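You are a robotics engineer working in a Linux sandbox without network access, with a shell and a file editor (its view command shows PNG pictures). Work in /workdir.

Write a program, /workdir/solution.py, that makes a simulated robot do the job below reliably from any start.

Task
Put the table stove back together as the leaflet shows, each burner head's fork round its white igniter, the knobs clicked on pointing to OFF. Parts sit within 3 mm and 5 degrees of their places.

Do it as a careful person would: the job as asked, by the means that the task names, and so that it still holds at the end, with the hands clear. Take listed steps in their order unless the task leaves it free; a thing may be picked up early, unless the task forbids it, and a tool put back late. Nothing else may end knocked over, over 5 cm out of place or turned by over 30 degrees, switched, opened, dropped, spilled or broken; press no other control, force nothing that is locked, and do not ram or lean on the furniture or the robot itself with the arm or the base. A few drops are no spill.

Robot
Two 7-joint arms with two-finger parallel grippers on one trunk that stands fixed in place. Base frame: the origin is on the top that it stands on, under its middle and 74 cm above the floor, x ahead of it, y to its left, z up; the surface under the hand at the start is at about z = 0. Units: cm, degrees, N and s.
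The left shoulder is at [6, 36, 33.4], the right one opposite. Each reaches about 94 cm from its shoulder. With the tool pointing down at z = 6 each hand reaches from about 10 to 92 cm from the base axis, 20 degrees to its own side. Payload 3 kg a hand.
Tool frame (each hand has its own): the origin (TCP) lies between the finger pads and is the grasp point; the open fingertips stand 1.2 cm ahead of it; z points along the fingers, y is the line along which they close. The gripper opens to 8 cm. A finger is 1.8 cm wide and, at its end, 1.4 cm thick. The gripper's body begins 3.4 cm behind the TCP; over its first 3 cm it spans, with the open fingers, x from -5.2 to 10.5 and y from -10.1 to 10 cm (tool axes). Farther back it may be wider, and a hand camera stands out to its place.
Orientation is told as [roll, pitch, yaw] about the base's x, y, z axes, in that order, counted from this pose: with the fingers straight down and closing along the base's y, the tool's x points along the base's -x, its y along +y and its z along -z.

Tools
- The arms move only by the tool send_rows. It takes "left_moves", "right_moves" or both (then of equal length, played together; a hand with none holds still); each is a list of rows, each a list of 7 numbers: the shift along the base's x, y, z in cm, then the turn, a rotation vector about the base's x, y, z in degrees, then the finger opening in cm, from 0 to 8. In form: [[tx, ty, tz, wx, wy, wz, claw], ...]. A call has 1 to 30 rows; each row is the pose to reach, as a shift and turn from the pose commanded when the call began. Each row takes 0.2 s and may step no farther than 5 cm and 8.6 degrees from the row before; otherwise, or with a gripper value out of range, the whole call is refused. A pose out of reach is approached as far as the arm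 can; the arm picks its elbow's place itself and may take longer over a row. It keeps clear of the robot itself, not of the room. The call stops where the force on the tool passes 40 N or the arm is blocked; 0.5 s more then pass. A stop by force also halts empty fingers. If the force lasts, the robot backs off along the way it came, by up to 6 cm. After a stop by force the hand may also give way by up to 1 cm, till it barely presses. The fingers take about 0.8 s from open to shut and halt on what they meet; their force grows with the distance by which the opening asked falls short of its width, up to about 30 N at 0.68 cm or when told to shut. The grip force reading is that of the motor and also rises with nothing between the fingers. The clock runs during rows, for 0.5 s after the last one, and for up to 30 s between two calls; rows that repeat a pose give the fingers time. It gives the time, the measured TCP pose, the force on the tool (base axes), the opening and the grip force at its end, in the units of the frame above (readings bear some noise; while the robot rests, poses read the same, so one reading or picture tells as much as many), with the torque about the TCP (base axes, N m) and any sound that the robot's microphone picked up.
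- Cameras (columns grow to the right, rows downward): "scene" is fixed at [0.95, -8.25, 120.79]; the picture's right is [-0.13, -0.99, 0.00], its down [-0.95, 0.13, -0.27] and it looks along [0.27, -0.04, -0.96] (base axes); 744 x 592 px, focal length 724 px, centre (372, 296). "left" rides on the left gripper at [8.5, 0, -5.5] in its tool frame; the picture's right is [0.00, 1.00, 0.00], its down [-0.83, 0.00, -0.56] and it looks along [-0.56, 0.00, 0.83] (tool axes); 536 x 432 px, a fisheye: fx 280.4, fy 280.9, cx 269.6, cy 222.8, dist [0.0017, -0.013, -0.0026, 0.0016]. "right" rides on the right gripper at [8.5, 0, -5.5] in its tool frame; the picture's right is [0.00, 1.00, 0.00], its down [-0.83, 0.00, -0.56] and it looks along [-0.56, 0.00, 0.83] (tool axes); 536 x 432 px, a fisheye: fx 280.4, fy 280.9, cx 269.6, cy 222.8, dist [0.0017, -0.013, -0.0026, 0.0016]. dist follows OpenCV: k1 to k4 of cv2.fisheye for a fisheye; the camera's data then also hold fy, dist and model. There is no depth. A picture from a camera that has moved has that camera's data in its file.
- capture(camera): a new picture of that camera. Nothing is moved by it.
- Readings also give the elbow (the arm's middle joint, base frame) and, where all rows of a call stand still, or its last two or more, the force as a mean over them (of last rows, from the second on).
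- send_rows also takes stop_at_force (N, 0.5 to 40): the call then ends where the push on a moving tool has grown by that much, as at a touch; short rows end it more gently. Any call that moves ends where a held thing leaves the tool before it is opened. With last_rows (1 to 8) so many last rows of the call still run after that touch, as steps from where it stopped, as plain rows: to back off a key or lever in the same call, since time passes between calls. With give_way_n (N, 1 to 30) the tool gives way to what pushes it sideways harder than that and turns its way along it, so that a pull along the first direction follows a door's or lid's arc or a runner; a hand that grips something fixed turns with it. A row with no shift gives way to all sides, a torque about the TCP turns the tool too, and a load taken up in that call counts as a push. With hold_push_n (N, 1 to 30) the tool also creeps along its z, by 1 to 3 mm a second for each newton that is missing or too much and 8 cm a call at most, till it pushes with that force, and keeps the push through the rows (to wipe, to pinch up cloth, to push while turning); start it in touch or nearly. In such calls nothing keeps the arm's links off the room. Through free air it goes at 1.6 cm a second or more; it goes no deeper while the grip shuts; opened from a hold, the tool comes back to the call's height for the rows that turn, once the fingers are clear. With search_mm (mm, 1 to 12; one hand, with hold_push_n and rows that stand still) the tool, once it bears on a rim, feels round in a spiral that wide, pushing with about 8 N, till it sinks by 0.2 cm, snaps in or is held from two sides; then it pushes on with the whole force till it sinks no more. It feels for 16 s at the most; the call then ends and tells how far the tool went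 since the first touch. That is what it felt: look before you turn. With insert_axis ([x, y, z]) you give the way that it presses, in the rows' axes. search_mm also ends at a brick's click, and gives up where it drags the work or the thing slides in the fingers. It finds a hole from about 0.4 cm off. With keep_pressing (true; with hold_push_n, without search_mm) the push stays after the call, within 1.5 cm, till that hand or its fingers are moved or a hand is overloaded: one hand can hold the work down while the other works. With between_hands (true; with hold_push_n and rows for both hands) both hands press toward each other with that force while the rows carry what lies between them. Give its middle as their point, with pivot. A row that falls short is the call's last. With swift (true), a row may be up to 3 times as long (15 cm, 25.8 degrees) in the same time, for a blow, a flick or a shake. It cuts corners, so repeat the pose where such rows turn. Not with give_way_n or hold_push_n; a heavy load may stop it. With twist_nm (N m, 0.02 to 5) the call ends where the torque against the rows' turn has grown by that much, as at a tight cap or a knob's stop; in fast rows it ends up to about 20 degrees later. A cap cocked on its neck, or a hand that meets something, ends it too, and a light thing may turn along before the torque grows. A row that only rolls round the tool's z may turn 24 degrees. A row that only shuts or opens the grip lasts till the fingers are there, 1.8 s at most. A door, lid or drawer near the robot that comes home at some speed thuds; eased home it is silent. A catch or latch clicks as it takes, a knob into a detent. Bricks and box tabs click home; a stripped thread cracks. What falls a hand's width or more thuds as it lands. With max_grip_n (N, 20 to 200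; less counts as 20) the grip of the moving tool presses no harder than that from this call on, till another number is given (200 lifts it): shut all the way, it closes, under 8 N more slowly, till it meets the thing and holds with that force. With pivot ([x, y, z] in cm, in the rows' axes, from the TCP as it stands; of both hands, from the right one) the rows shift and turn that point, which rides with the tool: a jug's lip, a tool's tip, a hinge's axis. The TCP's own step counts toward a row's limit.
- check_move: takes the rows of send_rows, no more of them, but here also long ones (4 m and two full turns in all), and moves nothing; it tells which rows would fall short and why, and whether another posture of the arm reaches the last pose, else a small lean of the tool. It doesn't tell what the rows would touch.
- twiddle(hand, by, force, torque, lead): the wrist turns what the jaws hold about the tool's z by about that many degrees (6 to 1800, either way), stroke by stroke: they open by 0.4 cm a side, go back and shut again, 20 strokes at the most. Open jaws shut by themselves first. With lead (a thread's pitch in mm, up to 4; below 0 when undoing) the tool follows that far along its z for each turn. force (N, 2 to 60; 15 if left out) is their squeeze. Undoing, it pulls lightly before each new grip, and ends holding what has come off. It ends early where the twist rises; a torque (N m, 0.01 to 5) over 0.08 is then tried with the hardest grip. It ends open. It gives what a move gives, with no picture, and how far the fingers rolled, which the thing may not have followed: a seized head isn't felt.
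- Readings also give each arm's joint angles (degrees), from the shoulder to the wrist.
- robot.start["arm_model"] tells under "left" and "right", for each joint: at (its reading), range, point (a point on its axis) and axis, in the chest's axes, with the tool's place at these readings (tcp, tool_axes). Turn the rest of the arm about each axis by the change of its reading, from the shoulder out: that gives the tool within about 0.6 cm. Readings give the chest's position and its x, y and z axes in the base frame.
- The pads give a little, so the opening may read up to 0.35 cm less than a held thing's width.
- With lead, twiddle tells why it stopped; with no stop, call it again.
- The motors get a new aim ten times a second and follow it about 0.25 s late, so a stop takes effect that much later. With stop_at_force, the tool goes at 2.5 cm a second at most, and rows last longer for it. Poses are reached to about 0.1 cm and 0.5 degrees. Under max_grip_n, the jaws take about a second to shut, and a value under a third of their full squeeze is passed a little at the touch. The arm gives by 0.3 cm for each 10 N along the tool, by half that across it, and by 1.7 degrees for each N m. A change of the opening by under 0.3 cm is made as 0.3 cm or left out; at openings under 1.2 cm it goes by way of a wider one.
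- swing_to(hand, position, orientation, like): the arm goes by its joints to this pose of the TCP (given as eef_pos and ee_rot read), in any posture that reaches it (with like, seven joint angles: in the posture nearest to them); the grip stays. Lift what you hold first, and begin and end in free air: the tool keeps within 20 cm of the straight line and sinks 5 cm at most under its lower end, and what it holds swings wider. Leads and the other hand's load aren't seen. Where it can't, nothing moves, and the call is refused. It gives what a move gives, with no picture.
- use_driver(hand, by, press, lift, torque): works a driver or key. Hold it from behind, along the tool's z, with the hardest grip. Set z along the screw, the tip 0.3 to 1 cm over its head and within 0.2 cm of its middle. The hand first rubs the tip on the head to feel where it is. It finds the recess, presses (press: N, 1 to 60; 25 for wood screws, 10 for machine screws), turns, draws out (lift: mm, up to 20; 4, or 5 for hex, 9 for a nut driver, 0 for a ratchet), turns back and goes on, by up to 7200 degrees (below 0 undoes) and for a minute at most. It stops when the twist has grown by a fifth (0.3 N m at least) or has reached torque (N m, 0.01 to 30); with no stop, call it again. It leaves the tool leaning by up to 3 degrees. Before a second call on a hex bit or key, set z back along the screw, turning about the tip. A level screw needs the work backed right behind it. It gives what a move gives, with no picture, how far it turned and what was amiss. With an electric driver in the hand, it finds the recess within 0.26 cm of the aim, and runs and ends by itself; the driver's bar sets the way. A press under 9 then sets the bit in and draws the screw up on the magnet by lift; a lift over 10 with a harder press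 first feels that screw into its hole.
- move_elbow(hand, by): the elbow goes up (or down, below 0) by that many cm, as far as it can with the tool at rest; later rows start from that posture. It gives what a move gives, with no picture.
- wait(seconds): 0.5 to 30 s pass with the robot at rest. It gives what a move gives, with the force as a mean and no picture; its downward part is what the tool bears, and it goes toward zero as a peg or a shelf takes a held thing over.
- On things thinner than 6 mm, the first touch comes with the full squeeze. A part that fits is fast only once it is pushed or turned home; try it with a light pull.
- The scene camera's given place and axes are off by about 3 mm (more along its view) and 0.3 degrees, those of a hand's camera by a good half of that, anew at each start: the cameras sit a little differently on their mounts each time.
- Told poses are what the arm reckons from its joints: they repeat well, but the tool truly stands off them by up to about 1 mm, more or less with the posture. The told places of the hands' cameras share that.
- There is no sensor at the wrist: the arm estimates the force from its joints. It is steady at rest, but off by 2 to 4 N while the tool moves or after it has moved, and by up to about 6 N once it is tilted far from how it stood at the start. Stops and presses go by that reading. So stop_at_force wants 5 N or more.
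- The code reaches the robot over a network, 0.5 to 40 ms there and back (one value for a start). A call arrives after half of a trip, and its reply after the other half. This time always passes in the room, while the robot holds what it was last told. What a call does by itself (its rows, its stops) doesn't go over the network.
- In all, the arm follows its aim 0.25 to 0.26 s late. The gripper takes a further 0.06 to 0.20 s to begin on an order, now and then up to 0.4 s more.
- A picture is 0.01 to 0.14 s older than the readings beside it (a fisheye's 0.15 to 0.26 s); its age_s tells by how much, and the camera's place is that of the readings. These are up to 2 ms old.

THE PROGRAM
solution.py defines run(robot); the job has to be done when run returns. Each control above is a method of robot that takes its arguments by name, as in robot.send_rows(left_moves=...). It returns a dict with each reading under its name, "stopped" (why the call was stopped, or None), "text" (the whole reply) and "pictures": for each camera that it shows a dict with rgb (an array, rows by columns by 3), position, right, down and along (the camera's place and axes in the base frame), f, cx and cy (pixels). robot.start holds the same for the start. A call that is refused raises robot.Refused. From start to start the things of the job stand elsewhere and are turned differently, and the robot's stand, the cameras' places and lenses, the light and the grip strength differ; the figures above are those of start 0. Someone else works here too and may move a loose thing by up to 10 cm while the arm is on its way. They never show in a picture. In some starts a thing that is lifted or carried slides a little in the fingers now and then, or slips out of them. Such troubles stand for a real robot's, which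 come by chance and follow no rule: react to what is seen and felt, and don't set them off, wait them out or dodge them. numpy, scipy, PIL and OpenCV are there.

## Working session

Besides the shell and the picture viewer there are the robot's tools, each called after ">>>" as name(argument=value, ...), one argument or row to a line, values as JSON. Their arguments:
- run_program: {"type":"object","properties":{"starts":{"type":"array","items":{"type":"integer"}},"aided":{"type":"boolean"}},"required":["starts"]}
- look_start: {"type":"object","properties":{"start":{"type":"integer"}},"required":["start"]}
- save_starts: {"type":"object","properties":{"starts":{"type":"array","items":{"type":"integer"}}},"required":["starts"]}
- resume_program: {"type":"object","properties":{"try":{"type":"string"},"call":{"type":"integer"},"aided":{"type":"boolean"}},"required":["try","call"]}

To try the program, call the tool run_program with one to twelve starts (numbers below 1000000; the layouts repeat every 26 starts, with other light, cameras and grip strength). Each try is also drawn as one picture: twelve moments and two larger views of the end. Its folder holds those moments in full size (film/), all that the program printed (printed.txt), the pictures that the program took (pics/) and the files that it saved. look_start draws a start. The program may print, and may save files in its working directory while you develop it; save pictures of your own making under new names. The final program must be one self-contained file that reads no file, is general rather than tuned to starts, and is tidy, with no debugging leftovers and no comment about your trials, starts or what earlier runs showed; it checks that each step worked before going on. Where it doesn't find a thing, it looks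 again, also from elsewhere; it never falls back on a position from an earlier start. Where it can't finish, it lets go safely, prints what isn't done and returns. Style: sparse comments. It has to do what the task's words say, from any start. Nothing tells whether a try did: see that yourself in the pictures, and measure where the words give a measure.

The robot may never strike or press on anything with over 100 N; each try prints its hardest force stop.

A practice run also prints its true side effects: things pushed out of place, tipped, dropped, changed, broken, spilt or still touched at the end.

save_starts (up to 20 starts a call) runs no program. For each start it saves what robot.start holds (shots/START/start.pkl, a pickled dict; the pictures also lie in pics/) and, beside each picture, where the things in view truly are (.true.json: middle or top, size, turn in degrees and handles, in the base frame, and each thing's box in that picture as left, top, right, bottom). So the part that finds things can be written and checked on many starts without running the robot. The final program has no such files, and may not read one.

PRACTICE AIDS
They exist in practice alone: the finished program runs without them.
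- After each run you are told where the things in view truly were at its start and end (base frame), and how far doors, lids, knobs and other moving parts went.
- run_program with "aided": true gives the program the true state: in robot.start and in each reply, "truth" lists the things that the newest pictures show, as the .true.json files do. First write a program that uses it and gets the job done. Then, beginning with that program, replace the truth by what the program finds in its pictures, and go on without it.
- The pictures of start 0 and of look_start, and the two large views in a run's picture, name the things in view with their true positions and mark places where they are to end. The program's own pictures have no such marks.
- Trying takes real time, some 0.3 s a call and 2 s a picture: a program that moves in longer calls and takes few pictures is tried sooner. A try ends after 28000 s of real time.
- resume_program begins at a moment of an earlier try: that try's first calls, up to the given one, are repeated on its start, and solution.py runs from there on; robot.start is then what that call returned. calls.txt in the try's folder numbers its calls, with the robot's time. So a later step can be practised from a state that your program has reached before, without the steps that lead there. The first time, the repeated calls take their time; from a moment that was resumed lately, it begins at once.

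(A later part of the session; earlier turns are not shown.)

```bash
cd /workdir/dev && cat p1_base.py p1v_vision.py
```

```text
"""Put the table stove together in the leaflet's order. Units: cm, degrees, N."""
from functools import cache
from itertools import product

import cv2
import numpy as np
from scipy.optimize import linear_sum_assignment
from scipy.spatial.transform import Rotation

DOWN = np.diag([-1.0, 1.0, -1.0, 1.0])
OVER = np.diag([1.0, -1.0, -1.0, 1.0])
UP = np.array([0.0, 0.0, 1.0])
TIP = 1.2


class Trouble(Exception):
    """A step did not work out."""


class Refusal(Trouble):
    """The robot would not make a move."""


# ---------------------------------------------------------------- geometry

def about(axis, angle):
    c, s = np.cos(np.radians(angle)), np.sin(np.radians(angle))
    i, j = (axis + 1) % 3, (axis + 2) % 3
    m = np.zeros(np.shape(c) + (3, 3))
    m[..., axis, axis], m[..., i, i], m[..., j, j], m[..., j, i], m[..., i, j] = 1, c, c, s, -s
    return m


def frame(place=(0, 0, 0), turn=None):
    t = np.eye(4)
    t[:3, 3] = place
    if turn is not None:
        t[:3, :3] = turn
    return t


def flat(x, y, z=0.0, yaw=0.0):
    return frame((x, y, z), about(2, yaw))


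def hand_pose(x, y, z, yaw=0.0, lean=0.0):
    return frame((x, y, z), about(2, yaw) @ about(1, -lean)) @ DOWN


def raised(t, height):
    return flat(0, 0, height) @ t


def apply(t, points):
    return np.asarray(points, float) @ t[:3, :3].T + t[:3, 3]


def inverse(t):
    return frame(-t[:3, 3] @ t[:3, :3], t[:3, :3].T)


def nudge(v):
    return frame(v[:3], Rotation.from_rotvec(v[3:6], degrees=True).as_matrix())


def turn_vector(m):
    return Rotation.from_matrix(m[:3, :3]).as_rotvec(degrees=True)


def yaw_of(t):
    return np.degrees(np.arctan2(t[1, 0], t[0, 0]))


def tilt_of(t):
    return np.degrees(np.arccos(min(1.0, t[2, 2])))


def wrap(angle, period=360):
    return (angle + period / 2) % period - period / 2


def norm(v):
    return np.linalg.norm(v, axis=-1)


def unit(v):
    return v / (norm(v)[..., None] + 1e-12)


def dot(a, b):
    return (a * b).sum(-1)


def apart(a, b):
    return norm(a[:2, 3] - b[:2, 3])


def circle(radius, z, count):
    a = np.arange(count) * 2 * np.pi / count
    return np.stack([radius * np.cos(a), radius * np.sin(a), np.full(count, float(z))], 1)


# ---------------------------------------------------------------- shapes and their edges in pictures

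def density(sight):
    """Edge points to the centimetre."""
    return np.clip(80 / norm(sight), 2.8, 8)


class Ring:
    """An upright tube. Without wall thickness it is just a bore."""

    def __init__(self, inner, outer, bottom, top, bevel=0.0, x=0.0, y=0.0):
        self.inner, self.outer, self.bottom, self.top, self.bevel = inner, outer, bottom, top, bevel
        self.middle = np.array([x, y, 0.0])

    def edges(self, eye):
        """Rows of point, the two faces' normals, bevel."""
        rows, dense = [], density(eye - self.middle - self.top * UP)
        for radius, out in ((self.inner, -1), (self.outer, 1)):
            if radius <= (self.inner if out > 0 else 0):
                continue
            radial = circle(1, 0, 10 + int(6.3 * radius * dense))
            for z, up in ((self.top, 1), (self.bottom, -1)):
                rows.append(np.column_stack([self.middle + radius * radial + z * UP, out * radial, 0 * radial + up * UP,
                                             np.full(len(radial), self.bevel * (out > 0 and up > 0))]))
        away = (eye - self.middle) * (1, 1, 0)
        if self.inner < self.outer < norm(away):
            for side in (1, -1):
                turn = side * np.degrees(np.arccos(self.outer / norm(away)))
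                at, front, back = (about(2, turn + side * a) @ unit(away) for a in (0, -45, 45))
                for z in np.linspace(self.bottom, self.top - self.bevel, 3 + int((self.top - self.bottom) * dense))[1:-1]:
                    rows.append([*(self.middle + self.outer * at + z * UP), *front, *back, 0])
        return np.vstack(rows)

    def hides(self, points, rays, margin):
        if self.inner >= self.outer:
            return np.zeros(len(points), bool)
        p, d = (points - self.middle)[:, :2], rays[:, :2]
        ends = (np.array([[self.bottom - margin], [self.top + margin]]) - points[:, 2]) / (rays[:, 2] + 1e-9)
        a, b = np.maximum(ends.min(0), 0), np.minimum(ends.max(0), 1)
        near, first, last = (norm(p + t[:, None] * d) for t in (np.clip(-dot(p, d) / (dot(d, d) + 1e-9), a, b), a, b))
        return (a < b) & (near < self.outer + margin) & (np.maximum(first, last) > self.inner - margin)


class Box:
    def __init__(self, xs, ys, zs, bevel=0.0, yaw=0.0):
        self.bounds, self.bevel, self.turn = np.sort([xs, ys, zs]).T, bevel, about(2, yaw)

    def edges(self, eye):
        rows, dense = [], density(eye - self.turn @ self.bounds.mean(0))
        for i, a, b in product(range(3), (0, 1), (0, 1)):
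            j, k = (i + 1) % 3, (i + 2) % 3
            low, high = self.bounds[:, i] + (self.bevel, -self.bevel)
            along = np.linspace(low, high, 2 + min(int((high - low) * dense), 70))[1:-1]
            row = np.zeros((len(along), 10))
            row[:, i], row[:, j], row[:, k] = along, self.bounds[a, j], self.bounds[b, k]
            row[:, 3 + j], row[:, 6 + k] = 2 * a - 1, 2 * b - 1
            row[:, 9] = self.bevel * (row[:, 5] + row[:, 8] >= 0)
            rows.append(row)
        rows = np.vstack(rows)
        return np.column_stack([(rows[:, :9].reshape(-1, 3, 3) @ self.turn.T).reshape(-1, 9), rows[:, 9]])

    def hides(self, points, rays, margin):
        ends = (self.bounds + [[-margin], [margin]] - (points @ self.turn)[:, None]) / (rays @ self.turn + 1e-9)[:, None]
        return np.maximum(ends.min(1).max(1), 0) < np.minimum(ends.max(1).min(1), 1)


def corners(shape, far=30):
    return np.vstack([solid.edges(far * UP) for solid in shape])[:, :3]


def blocked(points, ends, things, margin):
    """Which of the lines from the points to their ends pass through one of the things (shape and pose)."""
    hit = np.zeros(len(points), bool)
    for shape, pose in things:
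        start, end = apply(inverse(pose), points), apply(inverse(pose), ends)
        for solid in shape:
            hit |= solid.hides(start, end - start, margin)
    return hit


def outline(shape, eye, only=None):
    """Points of a shape's edges as they show from the eye, their directions and how much they count."""
    rows = np.vstack([solid.edges(eye) for solid in only or shape])
    corner, one, two, bevel = rows[:, :3], rows[:, 3:6], rows[:, 6:9], rows[:, 9:]
    along, ray = np.cross(one, two), unit(eye - corner)
    facing = (dot(one, ray) > 0.02).astype(int) + (dot(two, ray) > 0.02)
    grazing = unit(np.cross(along, ray))
    grazing *= np.sign(dot(grazing, one + two))[:, None]
    normal = np.where(facing[:, None] == 1, grazing, unit((one + two) * (1 + UP * (bevel > 0.3))))
    points = corner + bevel * (normal - one - two)
    weight = np.choose(facing, (0.0, 1.0, 0.4)) * (abs(dot(along, ray)) < 0.97)
    lifted = corner + 0.02 * normal
    for solid in shape:
        weight[solid.hides(lifted, eye - lifted, -0.015)] = 0
    return points, along, weight


def gripper_shape(gap):
    half = gap / 2
    return [Box((-2.6, 2.6), (-10.3, 10.3), (-12, -3.3))] + [
        Box((-x, x), (side * (half + a), side * (half + b)), zs) for side in (1, -1)
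        for x, a, b, zs in ((0.88, -0.05, 1.4, (-0.8, 1.2)), (0.75, 0.8, 2, (-1.7, -0.3)), (0.9, 1.3, 2.8, (-3.4, -1.4)))]


@cache
def finger_points(opening):
    """The edges of the open fingers, with some play."""
    return corners(gripper_shape(opening - 0.5)[1:] + gripper_shape(opening + 0.2)[1:], 8)


def edge_tensor(image):
    gx, gy = (cv2.Sobel(image, -1, *d, scale=1 / 8) for d in ((1, 0), (0, 1)))
    return np.dstack([dot(gx, gx), dot(gx, gy), dot(gy, gy)])


def edge_field(tensor, blur, faint):
    """The edge at each pixel as a vector: twice its normal's angle, and its certainty."""
    xx, xy, yy = np.moveaxis(cv2.GaussianBlur(tensor, (0, 0), blur), -1, 0)
    return np.dstack([xx - yy, 2 * xy]) / (xx + yy + faint ** 2)[..., None]


def doubled(normal):
    return np.stack([normal[..., 0] ** 2 - normal[..., 1] ** 2, 2 * normal[..., 0] * normal[..., 1]], -1)


def camera_pose(picture):
    axes = np.column_stack([picture[k] for k in ("right", "down", "along")])
    return frame(picture["position"], Rotation.from_matrix(axes).as_matrix())


class View:
    """A picture from a hand's camera."""

    def __init__(self, picture, hand):
        self.hand, self.tool = hand, hand.pose
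        self.centre, self.focal = np.array([picture["cx"], picture["cy"]]), np.array([picture["f"], picture["fy"]])
        self.bend = np.append(picture["dist"][::-1], 1)
        self.screens = [(gripper_shape(hand.gap), self.tool)]
        self.image = cv2.GaussianBlur(np.asarray(picture["rgb"], np.float32) / 255, (0, 0), 0.7)
        self.tensor = edge_tensor(self.image)
        self.grain = np.sqrt(np.median(self.tensor[60:280, 100:-100, ::2].sum(-1)))
        self.faint = 1.5 * self.grain + 0.002
        self.fields, self.fresh = {}, np.ones(self.image.shape[:2], np.uint8)

    @property
    def camera(self):
        return self.tool @ self.hand.mount

    def pixels(self, seen):
        """Where points, given in the camera's frame, lie in the picture."""
        r = norm(seen[..., :2]) + 1e-9
        angle = np.arctan2(r, seen[..., 2])
        return self.centre + self.focal * seen[..., :2] * (angle * np.polyval(self.bend, angle ** 2) / r)[..., None]

    def project(self, points):
        return self.pixels(apply(inverse(self.camera), points))

    def inside(self, pixels):
        size = np.array(self.image.shape[1::-1])
        return ((pixels > 4) & (pixels < size - 5)).all(-1) & (norm(pixels - self.centre) < 0.52 * size[0])

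    def scale(self, point):
        """Pixels to the centimetre at a point."""
        return self.focal[0] / norm(point - self.camera[:3, 3])

    def sees(self, points, screens=()):
        hidden = blocked(points, self.camera[:3, 3], self.screens + list(screens), 0.08)
        pixels = self.project(points)
        inside = self.inside(pixels)
        x, y = (pixels * inside[:, None]).round().astype(int).T
        return inside & ~hidden & (self.fresh[y, x] > 0)

    def wipe(self, things):
        """Leave the edges of known things (shape and pose) out from now on."""
        traces = [(pose, Trace(self, shape, pose, things[:i] + things[i + 1:])) for i, (shape, pose) in enumerate(things)]
        for pose, trace in traces:
            for x, y in self.project(apply(pose, trace.points)):
                cv2.circle(self.fresh, (round(x), round(y)), 3, 0, -1)
        self.tensor, self.fields = self.tensor * self.fresh[..., None], {}
        return self

    def field(self, blur):
        if blur not in self.fields:
            self.fields[blur] = edge_field(self.tensor, blur, self.faint)
        return self.fields[blur]


def sample(image, pixels):
    where = pixels.reshape(-1, pixels.shape[-2], 2).astype(np.float32)
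    return cv2.remap(image, where, None, cv2.INTER_LINEAR).reshape(pixels.shape[:-1] + image.shape[2:])


class Trace:
    """The edges of a shape that a view should show, with the shape near the given pose."""

    def __init__(self, view, shape, pose, screens=(), most=900, only=None):
        points, along, weight = outline(shape, apply(inverse(pose), view.camera[:3, 3]), only)
        whole = weight.sum()
        keep = np.flatnonzero((weight > 0) & view.sees(apply(pose, points), screens))
        self.share = weight[keep].sum() / (whole + 1e-9)
        keep = keep[np.linspace(0, len(keep) - 1, min(most, len(keep))).astype(int)]
        self.view, self.points, self.along, self.weight = view, points[keep], along[keep], weight[keep]

    def lines(self, relative):
        """Pixels and normals of the edges, for poses of the shape in the camera's frame."""
        turn, place = np.swapaxes(relative[..., :3, :3], -1, -2), relative[..., None, :3, 3]
        pixels = self.view.pixels(self.points @ turn + place)
        ahead = unit(self.view.pixels((self.points + 0.01 * self.along) @ turn + place) - pixels)
        return pixels, ahead[..., ::-1] * (1, -1)

    def scores(self, poses, blur=0.8):
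        """How well the picture's edges agree with each pose, from 0 to 1."""
        if len(self.points) < 8:
            return np.zeros(poses.shape[:-2])
        pixels, normal = self.lines(inverse(self.view.camera) @ poses)
        return dot(sample(self.view.field(blur), pixels), doubled(normal)) @ self.weight / self.weight.sum()

    def snap(self, relative, reach):
        """Tie each point to the likeliest edge within reach pixels."""
        pixels, self.normal = self.lines(relative)
        self.found, self.trust = pixels, np.zeros(len(pixels))
        if len(pixels):
            steps = np.arange(-reach - 1, reach + 1.1, 0.5)
            line = pixels[:, None] + steps[:, None] * self.normal[:, None]
            side = (self.normal[:, ::-1] * (1.2, -1.2))[:, None]
            colour = sum(sample(self.view.image, line + k * side) for k in (-1, 0, 1)) / 3
            slope = norm(colour[:, 2:] - colour[:, :-2])
            before, at, after, steps = slope[:, :-2], slope[:, 1:-1], slope[:, 2:], steps[2:-2]
            trust = ((at >= before) & (at > after)) * at ** 2 / (at ** 2 + self.view.faint ** 2)
            best = np.arange(len(at)), (trust * at ** 0.3 * np.exp(-(steps / reach) ** 2)).argmax(1)
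            fine = 0.25 * (before - after)[best] / np.minimum((before - 2 * at + after)[best], -1e-9)
            self.found = pixels + (steps[best[1]] + fine.clip(-0.25, 0.25))[:, None] * self.normal
            self.trust = trust[best] * self.weight

    def misses(self, relative):
        return dot(self.view.pixels(apply(relative, self.points)) - self.found, self.normal)


def adjust(traces, relatives, spread, start, reaches, snap=True):
    """Fit the numbers v, from which relatives(v) makes each trace's pose in its camera's frame, to the edges."""
    spread, v = np.asarray(spread, float), np.array(start, float)
    free = np.flatnonzero(spread)

    def misses(v):
        return np.concatenate([trace.misses(relative) for trace, relative in zip(traces, relatives(v))])

    for reach in reaches:
        for trace, relative in zip(traces, relatives(v)):
            if snap:
                trace.snap(relative, reach)
        trust, miss = np.concatenate([trace.trust for trace in traces]), misses(v)
        slope = np.column_stack([(misses(v + 1e-3 * np.eye(len(v))[i]) - miss) / 1e-3 for i in free])
        step, prior = np.zeros(len(free)), spread[free] ** -2
        for _ in range(6):
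            weighted = slope.T * trust / (1 + ((miss + slope @ step) / (0.3 * reach)) ** 2) * 0.3
            step = -np.linalg.solve(weighted @ slope + np.diag(prior), weighted @ miss + prior * v[free])
        v[free] += step
    return v


def refine(views, shape, pose, spread, screens=(), start=np.zeros(6), reaches=(3, 2, 1.5, 1.5), tail=np.eye(4)):
    """Fit a shape that lies at pose @ tail; spread tells how far the pose may be off. Gives its place and score."""
    traces = [Trace(view, shape, pose @ nudge(start) @ tail, screens) for view in views]
    v = adjust(traces, lambda v: [inverse(view.camera) @ pose @ nudge(v) @ tail for view in views],
               spread, start, reaches)
    pose = pose @ nudge(v) @ tail
    counts = [trace.weight.sum() + 1e-9 for trace in traces]
    return pose, np.average([trace.scores(pose) for trace in traces], weights=counts)


def grid(*axes):
    """All combinations of steps; each axis is (how far either way, step)."""
    steps = [np.arange(-int(far / step), int(far / step) + 1) * step for far, step in axes]
    return np.stack(np.meshgrid(*steps, indexing="ij"), -1).reshape(-1, len(axes))


def nudges(v):
    poses = np.tile(np.eye(4), (len(v), 1, 1))
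    poses[:, :3, 3], poses[:, :3, :3] = v[:, :3], Rotation.from_rotvec(v[:, 3:], degrees=True).as_matrix()
    return poses


def search(view, shape, pose, far, screens=()):
    """The shift of a shape, within far, at which its edges show best."""
    trace = Trace(view, shape, pose, screens, 150)
    v = np.pad(grid(*[(far, 1.2 / view.scale(pose[:3, 3]))] * 2), ((0, 0), (0, 4)))
    return v[(trace.scores(pose @ nudges(v)) - 0.05 * (norm(v) / far) ** 2).argmax()]


def hunt(views, shape, pose, spread, screens=(), tail=np.eye(4)):
    """Like refine, but from the best of many guesses."""
    chance, spread, fits = np.random.default_rng(0), np.array(spread, float), []
    guesses = chance.normal(size=(2500, 6)) * spread * chance.uniform(0, 2, (2500, 1))
    traces = [Trace(view, shape, pose @ tail, screens, 100) for view in views]
    fine = max(view.scale((pose @ tail)[:3, 3]) for view in views) / 20

    def ranked(v, traces, blur):
        scores = sum(trace.scores(pose @ nudges(v) @ tail, blur) for trace in traces) / len(traces)
        return v[np.argsort(0.02 * norm(v / (spread + 1e-9)) - scores)]

    guesses, starts = ranked(guesses, traces, 3 if fine > 0.8 else 2), [np.zeros(6)]
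    while len(guesses) and len(starts) < 6:
        starts.append(guesses[0])
        guesses = guesses[norm((guesses - guesses[0]) / (spread + 1e-9)) > 1]
    for v in starts:
        if v.any():
            traces = [Trace(view, shape, pose @ nudge(v) @ tail, screens, 100) for view in views]
            for blur, part in ((2, 0.3), (2, 0.15), (1.3, 0.08)):
                v = ranked(v + chance.normal(size=(250, 6)) * spread * part * chance.random((250, 1)), traces, blur)[0]
        found, score = refine(views, shape, pose, spread, screens, v, tail=tail)
        fits.append((score - 0.02 * norm(v / (spread + 1e-9)) - 0.04 * v.any(), found, score))
    return max(fits, key=lambda fit: fit[0])[1:]
```

```bash
cd /workdir/dev && cat p2_parts.py p2f_find.py p2g_fallen.py
```

```text
# ---------------------------------------------------------------- the stove and its parts
# A part's frame has its origin under its middle and x towards its igniter hole, fork or pointer.
# The stove's frame has its origin on the table, x towards its back.

STOVE_X, STOVE_Y, TOP = 11.0, 19.0, 6.0
BURNERS = {"large": (2.7, 6.55, 9.7), "small": (2.0, 5.25, -10.3)}
JET_X, SPINDLE_X, SPINDLE_Y = 2.0, -8.0, 3.6
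BODY = [Box((-STOVE_X, STOVE_X), (-STOVE_Y, STOVE_Y), (0.8, TOP), 0.6)]
JETS = [Ring(0, 0.7, TOP, TOP + 1.7, 0, JET_X, y) for head, pan, y in BURNERS.values()]
IGNITERS = [Ring(0, 0.26, TOP, TOP + 1.45, 0, JET_X + head + 0.8, y) for head, pan, y in BURNERS.values()]
SPINDLES = [Ring(0, 0.3, TOP, TOP + 1.33, 0.3, SPINDLE_X, y) for y in (SPINDLE_Y, -SPINDLE_Y)]
STOVE = BODY + JETS + IGNITERS
SHEET, SHEET_LEAN = [Box((0, 0.05), (-21, 21), (0.3, 29.7))], frame(turn=about(1, 27))
ALL_ROUND = range(0, 360, 15)
DETOUR = 30


class Grip:
    """A way to take a part: the hand is turned by angle, its fingertips meet at site, width apart.
    With a drawback of DETOUR it only serves to bring the part to where it can be taken better."""

    def __init__(self, angle, site, width, drawback=0.0, base=np.eye(4)):
        self.angle, self.site, self.width, self.drawback, self.base = angle, site, width, drawback, base
        self.opening = min(8.0, max(2.4, width + 1.5))

    def tool(self, lean):
        x, y, z = self.site
        c, s = np.cos(np.radians(lean)), np.sin(np.radians(lean))
        return self.base @ flat(0, 0, 0, self.angle) @ hand_pose(x - 0.8 * s, y, z + 0.9 * abs(s) + TIP * c, 0, lean)


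class Part:
    """body is what is round about a part, key what shows how it is turned; it is alike again after period degrees.
    clarity tells how well its edges show, fell where it was last dropped, if it was."""

    def __init__(self, name, kind, seat, grips, body, key=(), period=0):
        self.name, self.kind, self.seat, self.grips = name, kind, seat, grips
        self.body, self.key, self.shape, self.period = body, list(key), body + list(key), period
        self.corners = corners(self.shape)
        self.radius, self.height = norm(self.corners[:, :2]).max(), self.corners[:, 2].max()
        self.rim = max(body, key=lambda ring: ring.outer)
        self.middle = flat(0, 0, (self.rim.bottom + self.rim.top) / 2)
        self.clarity = {"crown": 0.7, "head": 0.85}.get(kind, 1.0)
        self.pose, self.fitted, self.fell = None, False, None

    def lose(self, pose):
        self.pose, self.fell = None, pose

    def bottom(self, pose):
        return apply(pose, self.corners)[:, 2].min()

    def post(self):
        """An upright cylinder round the part: x, y, radius, top."""
        points, middle = apply(self.pose, self.corners), (self.pose @ self.middle)[:2, 3]
        return (*middle, norm(points[:, :2] - middle).max(), points[:, 2].max())

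    def balls(self, pose):
        ring = np.vstack([circle(self.radius - 0.9, 0.8, int(self.radius * 3)), [(0, 0, 0.8)]])
        return np.column_stack([apply(pose, ring), np.full(len(ring), 1.1)])

    def righting_grips(self):
        """Grips across a small part that lies on its side or upside down."""
        if tilt_of(self.pose) < 25 or self.rim.outer > 3.5:
            return []
        (x, y, z), axis = (self.pose @ self.middle)[:3, 3], self.pose[:3, 2]
        level = flat(x, y, max(self.bottom(self.pose), z - 1), np.degrees(np.arctan2(axis[1], axis[0])))
        return [Grip(angle, (0, 0, 0.25), 2 * self.rim.outer, DETOUR, inverse(self.pose) @ level) for angle in ALL_ROUND
                if abs(about(2, angle)[:, 1] @ level[:3, :3].T @ axis) < 0.2]


def across(radius, z, drawback=0):
    return [Grip(angle, (0, 0, z), 2 * radius, drawback) for angle in ALL_ROUND]


def low_or_high(radius):
    return across(radius, 0.12) + across(radius, 0.6, 8)


def burner_parts(size):
    head, pan, y = BURNERS[size]

    def part(title, kind, z, *more):
        return Part(f"{size} {title}", kind, flat(JET_X, y, TOP + z), *more)

    # A finger right beside the igniter hole would hide it from the camera.
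    rim = [Grip(a, (0, s * (pan - 0.13), 0.36), 0.26, max(0, 3 - abs(wrap(a + 50 * s)) / 25))
           for a in ALL_ROUND for s in (1, -1)]
    dish = [Ring(pan - 0.26, pan, 0, 1.4), Ring(0.82, pan - 0.26, 0, 0.3)]
    forked = [Grip(a + b, (0, 0, 0.12), 2 * head, (180 - a) / 90) for a in (180, 0) for b in range(-30, 31, 15)]
    forked += [Grip(s * 90, (0, -s * 0.65, 0.12), 2 * head + 1.3, 3 if pan - head > 3.5 else DETOUR) for s in (1, -1)]
    forked += across(head - 0.87, 1.35, DETOUR)
    fork = [Box((head - 0.2, head + 1.27), (s * 0.45, s * 0.8), (0, 0.88)) for s in (1, -1)]
    by_prong = [Grip(a, (s * (head + 1.7), 0, 3.4), 0.56, s + 1) for a in range(45, 360, 90) for s in (-1, 1)]
    prongs = [Box((inner, pan + 1.03), (-0.28, 0.28), zs, yaw=yaw) for yaw in range(45, 360, 90)
              for inner, zs in ((pan + 0.45, (0.78, 4.15)), (head + 0.35, (4.15, 5.2)))]
    return [
        part("drip pan", "pan", 0, rim, dish, [Ring(0.43, 0.43, 0, 0.3, x=head + 0.8)], 360),
        part("burner head", "head", 0.3, forked,
             [Ring(0.78, head - 0.03, 0, 1.27), Ring(0.78, head - 0.87, 1.27, 1.8)], fork, 360),
        part("flame crown", "crown", 1.6, low_or_high(head + 0.1), [Ring(head - 0.7, head + 0.07, 0, 1.2, 0.03)]),
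        part("burner cap", "cap", 2.2, low_or_high(head + 0.2),
             [Ring(0, head + 0.19, 0.6, 1.4, 0.33), Ring(0, head - 0.9, 0, 0.6)]),
        part("pan support", "support", 0, by_prong, [Ring(pan + 0.25, pan + 0.92, 0, 0.78)], prongs, 90)]


def stove_parts():
    """The parts in the leaflet's order."""
    parts = [part for pair in zip(burner_parts("large"), burner_parts("small")) for part in pair]
    parts.append(Part("coffee pot ring", "ring", raised(parts[-1].seat, 4.5), low_or_high(2.8),
                      [Ring(1.77, 2.2, 0, 1.2), Ring(2.1, 2.78, 0.72, 1.14)]))
    by_fin = [Grip(a, (0, 0, z), 1.0, 4 * (z - 1.52)) for a in (0, 180) for z in (1.52, 2.0)]
    by_fin += [Grip(a, (x, 0, 1.9), 1.0, DETOUR) for a in (0, 180) for x in (-1.2, 1.2)]
    by_skirt = across(1.8, 0.2, DETOUR) + across(1.8, 0.75, DETOUR + 2)
    fin = [Box((-1.72, 1.72), (-0.51, 0.51), (1.33, 2.8), 0.28), Box((0.1, 1.5), (-0.14, 0.14), (2.8, 2.82))]
    return parts + [Part("gas knob", "knob", flat(SPINDLE_X, y, TOP + 0.1), by_fin + by_skirt,
                         [Ring(0, 1.77, 0, 1.33, 0.06)], fin, 360) for y in (SPINDLE_Y, -SPINDLE_Y)]


# ---------------------------------------------------------------- finding things

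def sweep(views, shape, pose, steps, blur, tail=np.eye(4), screens=()):
    """The best of the poses that steps along x, y and about z lead to, and its score."""
    poses = pose @ nudges(np.insert(steps, [2, 2, 2], 0, axis=1))
    scores, weights = 0, 1e-9
    for view in views:
        trace = Trace(view, shape, pose @ tail, screens, 120)
        scores = scores + trace.share * np.concatenate(
            [trace.scores(poses[i:i + 4000] @ tail, blur) for i in range(0, len(poses), 4000)])
        weights += trace.share
    return poses[scores.argmax()], scores.max() / weights


def find_stove(views, near, far, screens=()):
    pose, _ = sweep(views, BODY, near, grid((far[0], 1), (far[1], 1), (far[2], 4)), 3.5)
    pose, _ = sweep(views, BODY + JETS, pose, grid((1.6, 0.2), (1.6, 0.2), (4, 1)), 1.3, screens=screens)
    return refine(views, BODY + JETS, pose, (1, 1, 0, 0, 0, 2), screens)


def find_leaflet(views, stove):
    """The middle of the leaflet's lower edge, x towards the back; unseen, it may be right behind the stove."""
    near = flat(*apply(stove, (STOVE_X + 6, 0, 0)))
    pose, score = sweep(views, SHEET, near, grid((5.5, 0.5), (9, 0.5), (8, 2)), 2, SHEET_LEAN, [(BODY, stove)])
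    return pose if score > 0.3 else stove @ flat(STOVE_X + 2, 0)


def find_wall(views, within):
    """Where the table ends at the right, beyond y = within."""
    line = [Box((12, 66), (-1, 0), (-1, 0))]
    ys = np.arange(within, within - 45, -0.25)
    poses = nudges(np.outer(ys, np.eye(6)[1]))
    scores = np.mean([Trace(view, line, poses[60]).scores(poses, 1.3) for view in views], 0)
    return ys[np.argmax(scores > 0.8 * scores.max())] if scores.max() > 0.2 else within - 3


def round_spots(view, parts, z, screens):
    """Places where circles of the parts' sizes show, for parts that stand at height z."""
    step, eye = 0.15, view.camera[:3, 3]
    span = np.arange(-0.9 * (eye[2] - z) - 8, 0.9 * (eye[2] - z) + 8, step)
    points = np.stack(np.broadcast_arrays(eye[0] + span, eye[1] + span[:, None], z + 1.1), -1)
    pixels = view.project(points)
    faint = 1.5 * view.faint * step * view.focal[0] / (eye[2] - z)
    field = edge_field(edge_tensor(sample(view.image, pixels)), 1, faint) * view.inside(pixels)[..., None]
    spots = []
    for part in parts:
        radius = max(ring.outer for ring in part.body) / step - 0.6
        offsets = np.stack(np.meshgrid(*[np.arange(-int(radius) - 3, int(radius) + 4)] * 2), -1)
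        band = np.exp(-(norm(offsets) - radius) ** 2)
        kernel = doubled(unit(offsets)) * (band / band.sum())[..., None]
        score = sum(cv2.filter2D(field[..., i], -1, kernel[..., i]) for i in (0, 1))
        peaks = (score > 0.3) & (score == cv2.dilate(score, np.ones((11, 11))))
        seen = view.sees(points[peaks], screens)
        spots += [(s, part, flat(x, y, z)) for s, (x, y, _) in zip(score[peaks][seen], points[peaks][seen])]
    return spots


def colour(view, pose, points):
    return np.median(sample(view.image, view.project(apply(pose, points))), 0)


def turn_to_fit(view, part, pose, screens, far=180):
    """The pose turned about its own z, by far degrees at most, so that the part's key shows best."""
    far = min(far, part.period / 2)
    yaws, scores = np.arange(-far, far, 1.5), []
    for group in np.array_split(yaws, len(yaws) // 31 + 1):
        trace = Trace(view, part.shape, pose @ flat(0, 0, 0, group.mean()), screens, 150, part.key)
        scores.append(trace.scores(pose @ nudges(np.outer(group, np.eye(6)[5]))) * trace.share ** 0.25)
    return pose @ flat(0, 0, 0, yaws[(np.concatenate(scores) - 0.02 * abs(yaws) / far).argmax()])


def settle(views, part, pose, spread, screens=(), tail=np.eye(4)):
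    """Fit a part that may be shifted and tilted any way from pose @ tail. Gives its pose and score."""
    pose, score = hunt(views, part.shape, pose, spread, screens, tail)
    if part.period == 360:
        pose = turn_to_fit(views[0], part, pose, screens, 15)
        pose, score = refine(views, part.shape, pose, (0.05, 0.05, 0.05, 1, 1, 2), screens, reaches=(2, 1.5))
    return pose, score


def match(view, part, pose, far, screens):
    """Fit a part that stands within far of a pose, however it is turned. Gives its pose and score."""
    pose = pose @ nudge(search(view, part.body, pose, far, screens))
    if part.key:
        pose = turn_to_fit(view, part, pose, screens)
    spread = (0.3, 0.3, 0, 0, 0, 5 * bool(part.key))
    pose, score = refine([view], part.shape, pose, spread, screens, reaches=(2, 1.5))
    if part.kind == "knob":
        stripe = np.linspace((0.5, 0, 2.82), (1.3, 0, 2.82), 5)
        if colour(view, pose, stripe)[0] < colour(view, pose, stripe * (-1, 1, 1))[0]:
            pose, score = refine([view], part.shape, pose @ flat(0, 0, 0, 180), spread, screens, reaches=(2, 1.5))
    return pose, score


def colour_suits(view, part, pose):
    """From 0.5 to 1: only the crowns are of brass."""
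    _, green, blue = colour(view, pose, circle(part.body[0].outer - 0.45, part.body[0].top, 24))
    brass = np.clip(((green - blue) / (green + 0.2) - 0.19) / 0.12, 0, 1)
    return 1 - 0.5 * abs(brass - (part.kind == "crown"))


def find_parts(views, parts, screens):
    """Pose and score of each part that the views show on the table."""
    groups = []
    for _, part, pose in sorted((s for v in views for s in round_spots(v, parts, 0, screens)), key=lambda s: -s[0]):
        group = next((g for g in groups if apart(next(iter(g.values())), pose) < 2), None)
        if group is None:
            groups.append({part: pose})
        else:
            group.setdefault(part, pose)
    groups = groups[:len(parts) + 14]
    scores = np.zeros((len(parts), len(groups)))
    for (i, part), (j, group) in product(enumerate(parts), enumerate(groups)):
        if part in group:
            pose = group[part]
            worth = np.array([v.scale(pose[:3, 3]) * Trace(v, part.body, pose, screens).share ** 2 for v in views])
            best = [k for k in np.argsort(-worth)[:2] if worth[k] > 2]
            fits = [match(views[k], part, pose, 0.6 + 0.15 * part.radius, screens) for k in best]
            if fits:
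                marks = [score * colour_suits(views[k], part, pose) for k, (pose, score) in zip(best, fits)]
                group[part], scores[i, j] = fits[0][0], np.average(marks, weights=worth[best] ** 2)
                scores[i, j] += 0.3 * (part.pose is not None and apart(part.pose, group[part]) < 1)
    pairs = zip(*linear_sum_assignment(np.maximum(scores, 0.42), maximize=True))
    return {parts[i]: (groups[j][parts[i]], scores[i, j]) for i, j in pairs if scores[i, j] > 0.42}


def align_camera(hand, views, stove):
    """Fit how a hand's camera sits on its mount, from views of the stove. Gives the stove's pose and score."""
    def relatives(v):
        return [inverse(view.camera @ nudge(v)) @ stove @ nudge(v[6:]) @ nudge(v[12 + 6 * i:])
                for i, view in enumerate(views)]

    traces, scores = [], []
    for view in views:
        pose, score = refine([view], STOVE, stove, (0.5, 0.5, 0.3, 0.4, 0.4, 1), start=search(view, STOVE, stove, 1.5),
                             reaches=(6, 4, 3, 2, 1.5))
        traces.append(Trace(view, STOVE, pose))
        traces[-1].snap(inverse(view.camera) @ pose, 2)
        scores.append(score)
    spread = [0.3] * 3 + [0.15] * 3 + [0.5, 0.5, 0.02, 0.03, 0.03, 1] + [0.03, 0.03, 0.01, 0.04, 0.04, 0.04] * len(views)
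    v = adjust(traces, relatives, spread, np.zeros(len(spread)), (30,), snap=False)
    v = adjust(traces, relatives, spread, v, (2, 1.5, 1.5))
    if min(scores) > 0.5:
        hand.mount = hand.mount @ nudge(v)
    return stove @ flat(*v[6:8], 0, v[11]), min(scores)


# ---------------------------------------------------------------- finding a part that has fallen

def ground(points, stove):
    """The height of the table or the stove under points."""
    return TOP * (abs(apply(inverse(stove), points)[:, :2]) < (STOVE_X, STOVE_Y)).all(1)


def rim_scores(views, rim, middles, axes, blur, leaflet):
    """How well the outline of a rim shows, for each of its middles and axes. The leaflet's drawings don't count."""
    middles, axes, (c, s, _) = middles[:, None], axes[:, None], circle(1, 0, 20).T[..., None]
    one = unit(np.cross(axes, (0.8, 0.6, 0.01)))
    out, along = c * one + s * np.cross(axes, one), c * np.cross(axes, one) - s * one
    scores, counts = 0, 0
    for view in views:
        sight = view.camera[:3, 3] - middles
        side = np.sign(dot(out, sight) * dot(axes, sight))[..., None] * (rim.bottom - rim.top) / 2
        points = middles + rim.outer * out + side * axes
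        pixels = view.project(points)
        ahead, seen = unit(view.project(points + 0.01 * along) - pixels), view.inside(pixels)
        seen &= ~blocked(middles[:, 0], (middles - 2 * sight)[:, 0], [(SHEET, leaflet @ SHEET_LEAN)], 0)[:, None]
        edges = sample(view.field(blur), pixels) * seen[..., None]
        scores = scores - dot(edges, doubled(ahead)).mean(-1) - norm(edges.mean(1)) ** 2
        counts = counts + seen.mean(-1)
    return scores / np.maximum(counts, min(2, len(views)))


def rim_poses(views, part, near, far, stove, leaflet):
    """The likeliest places and axes of the rim of a part that lies, tilted any way, some far from a place."""
    chance, count, rim = np.random.default_rng(0), 200000, part.rim
    axes = unit(UP + chance.normal(size=(count, 3)) * chance.choice((0, 0.3, 5), (count, 1)))
    middles = np.append(near, 0) + chance.normal(size=(count, 3)) * far * chance.uniform(0.3, 1.3, (count, 1))
    middles[:, 2] = ground(middles, stove) + rim.outer * norm(axes[:, :2]) + 0.6 * abs(axes[:, 2])
    middles[:, 2] += chance.uniform(0, 5.6, count) * chance.choice((0, 0, 0.3, 1), count)
    for blur, step in ((4, 0.5), (3, 0.3), (2.5, 0.2), (2, 0.12), (1.3, 0)):
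        scores = np.concatenate([rim_scores(views, rim, middles[i:i + 4000], axes[i:i + 4000], blur, leaflet)
                                 for i in range(0, len(axes), 4000)])
        x, y, z = apply(inverse(leaflet), middles).T
        z = z - ground(middles, stove)
        scores *= (z > 0) & (z < rim.outer + 6) & (middles[:, 0] > 8) & (x < 20 * (abs(y) > 22))
        order = np.argsort(-scores)
        cells = np.column_stack([middles / 1.5, 2 * axes * np.sign(axes[:, 2:])])[order].round()
        best = order[np.sort(np.unique(cells, axis=0, return_index=True)[1])[:300]]
        steps = chance.normal(size=(2, 300, 60, 3)) * step * np.linspace(0, 1.5, 60)[:, None]
        middles = (middles[best, None] + steps[0]).reshape(-1, 3)
        axes = unit(axes[best, None] + steps[1] / rim.outer).reshape(-1, 3)
    poses = []
    for middle, axis, score in zip(middles[::60], axes[::60], scores[best]):
        if score > max(0.3, 0.7 * scores.max()) and all(norm(middle - p[:3, 3]) > 1.5 + rim.outer / 2 for p in poses):
            poses.append(frame(middle, Rotation.align_vectors(axis * np.sign(axis[2]), UP)[0].as_matrix()))
    return poses[:3]


def slotted(views, part, pose):
    """Whether a crown's slots show in the face that the pose takes for its top."""
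    ring = apply(pose, circle(part.rim.outer - 0.2, part.rim.top, 240))
    red = np.array([sample(view.image, view.project(ring))[:, 0] for view in views])
    waves = abs(np.fft.rfft(red / (red.mean(1, keepdims=True) + 0.01))).mean(0) / 120
    return waves[16:27].max() > 0.085


def unravel(views, part, rim, stove, screens):
    """Pose and score of a part whose rim lies about as given, either way up."""
    chance, tail, fits = np.random.default_rng(0), inverse(part.middle), []
    shifts = np.pad(chance.normal(size=(120, 3)) * (0.35 + 0.03 * part.radius), ((0, 0), (0, 3)))
    for flip in [np.eye(4)] + [OVER] * (part.kind != "pan"):
        guesses = []
        for i in range(500 if part.kind == "knob" else 300 if part.key else 60):
            tip = max(6, (0, 50, 110, 170)[i % 4] / part.radius)
            tipped = rim @ nudge(chance.normal(size=6) * (0, 0, 0, tip, tip, 0))
            pose = (tipped if i % 5 else frame(rim[:3, 3])) @ flip @ flat(0, 0, 0, chance.uniform(0, 360))
            poses = pose @ nudges(shifts)
            scores = sum(Trace(view, part.shape, pose @ tail, screens, 70).scores(poses @ tail, 2) for view in views)
            guesses.append((scores.max(), poses[scores.argmax()] @ tail))
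        for _, pose in sorted(guesses, key=lambda guess: -guess[0])[:len(guesses) // 80 + 3]:
            for spread in ((0.3, 0.3, 0.3, 6, 6, 8), (0.12, 0.12, 0.12, 3, 3, 4)):
                pose, score = hunt(views, part.shape, pose @ part.middle, spread, screens, tail)
            edges = sum(Trace(view, part.shape, pose, screens).weight.sum() for view in views)
            points = apply(pose, part.corners)
            sunk = np.percentile(ground(points, stove) - points[:, 2], 97) > 0.25
            fits.append(((score - 0.25 - 0.15 * sunk) * edges, pose, score))
    _, pose, score = max(fits, key=lambda fit: fit[0])
    if part.kind == "crown":
        up, down = sorted((pose, pose @ part.middle @ OVER @ tail), key=tilt_of)
        pose = up if slotted(views, part, up) else down
    if tilt_of(pose) < 3:
        (x, y, z), floor = pose[:3, 3], ground(pose[None, :3, 3], stove)[0]
        pose = flat(x, y, floor if abs(z - floor) < 0.25 else z, yaw_of(pose))
    shown = sum(Trace(view, part.shape, pose, screens).share for view in views)
    return pose, score * colour_suits(views[0], part, pose) * min(1, shown)
```

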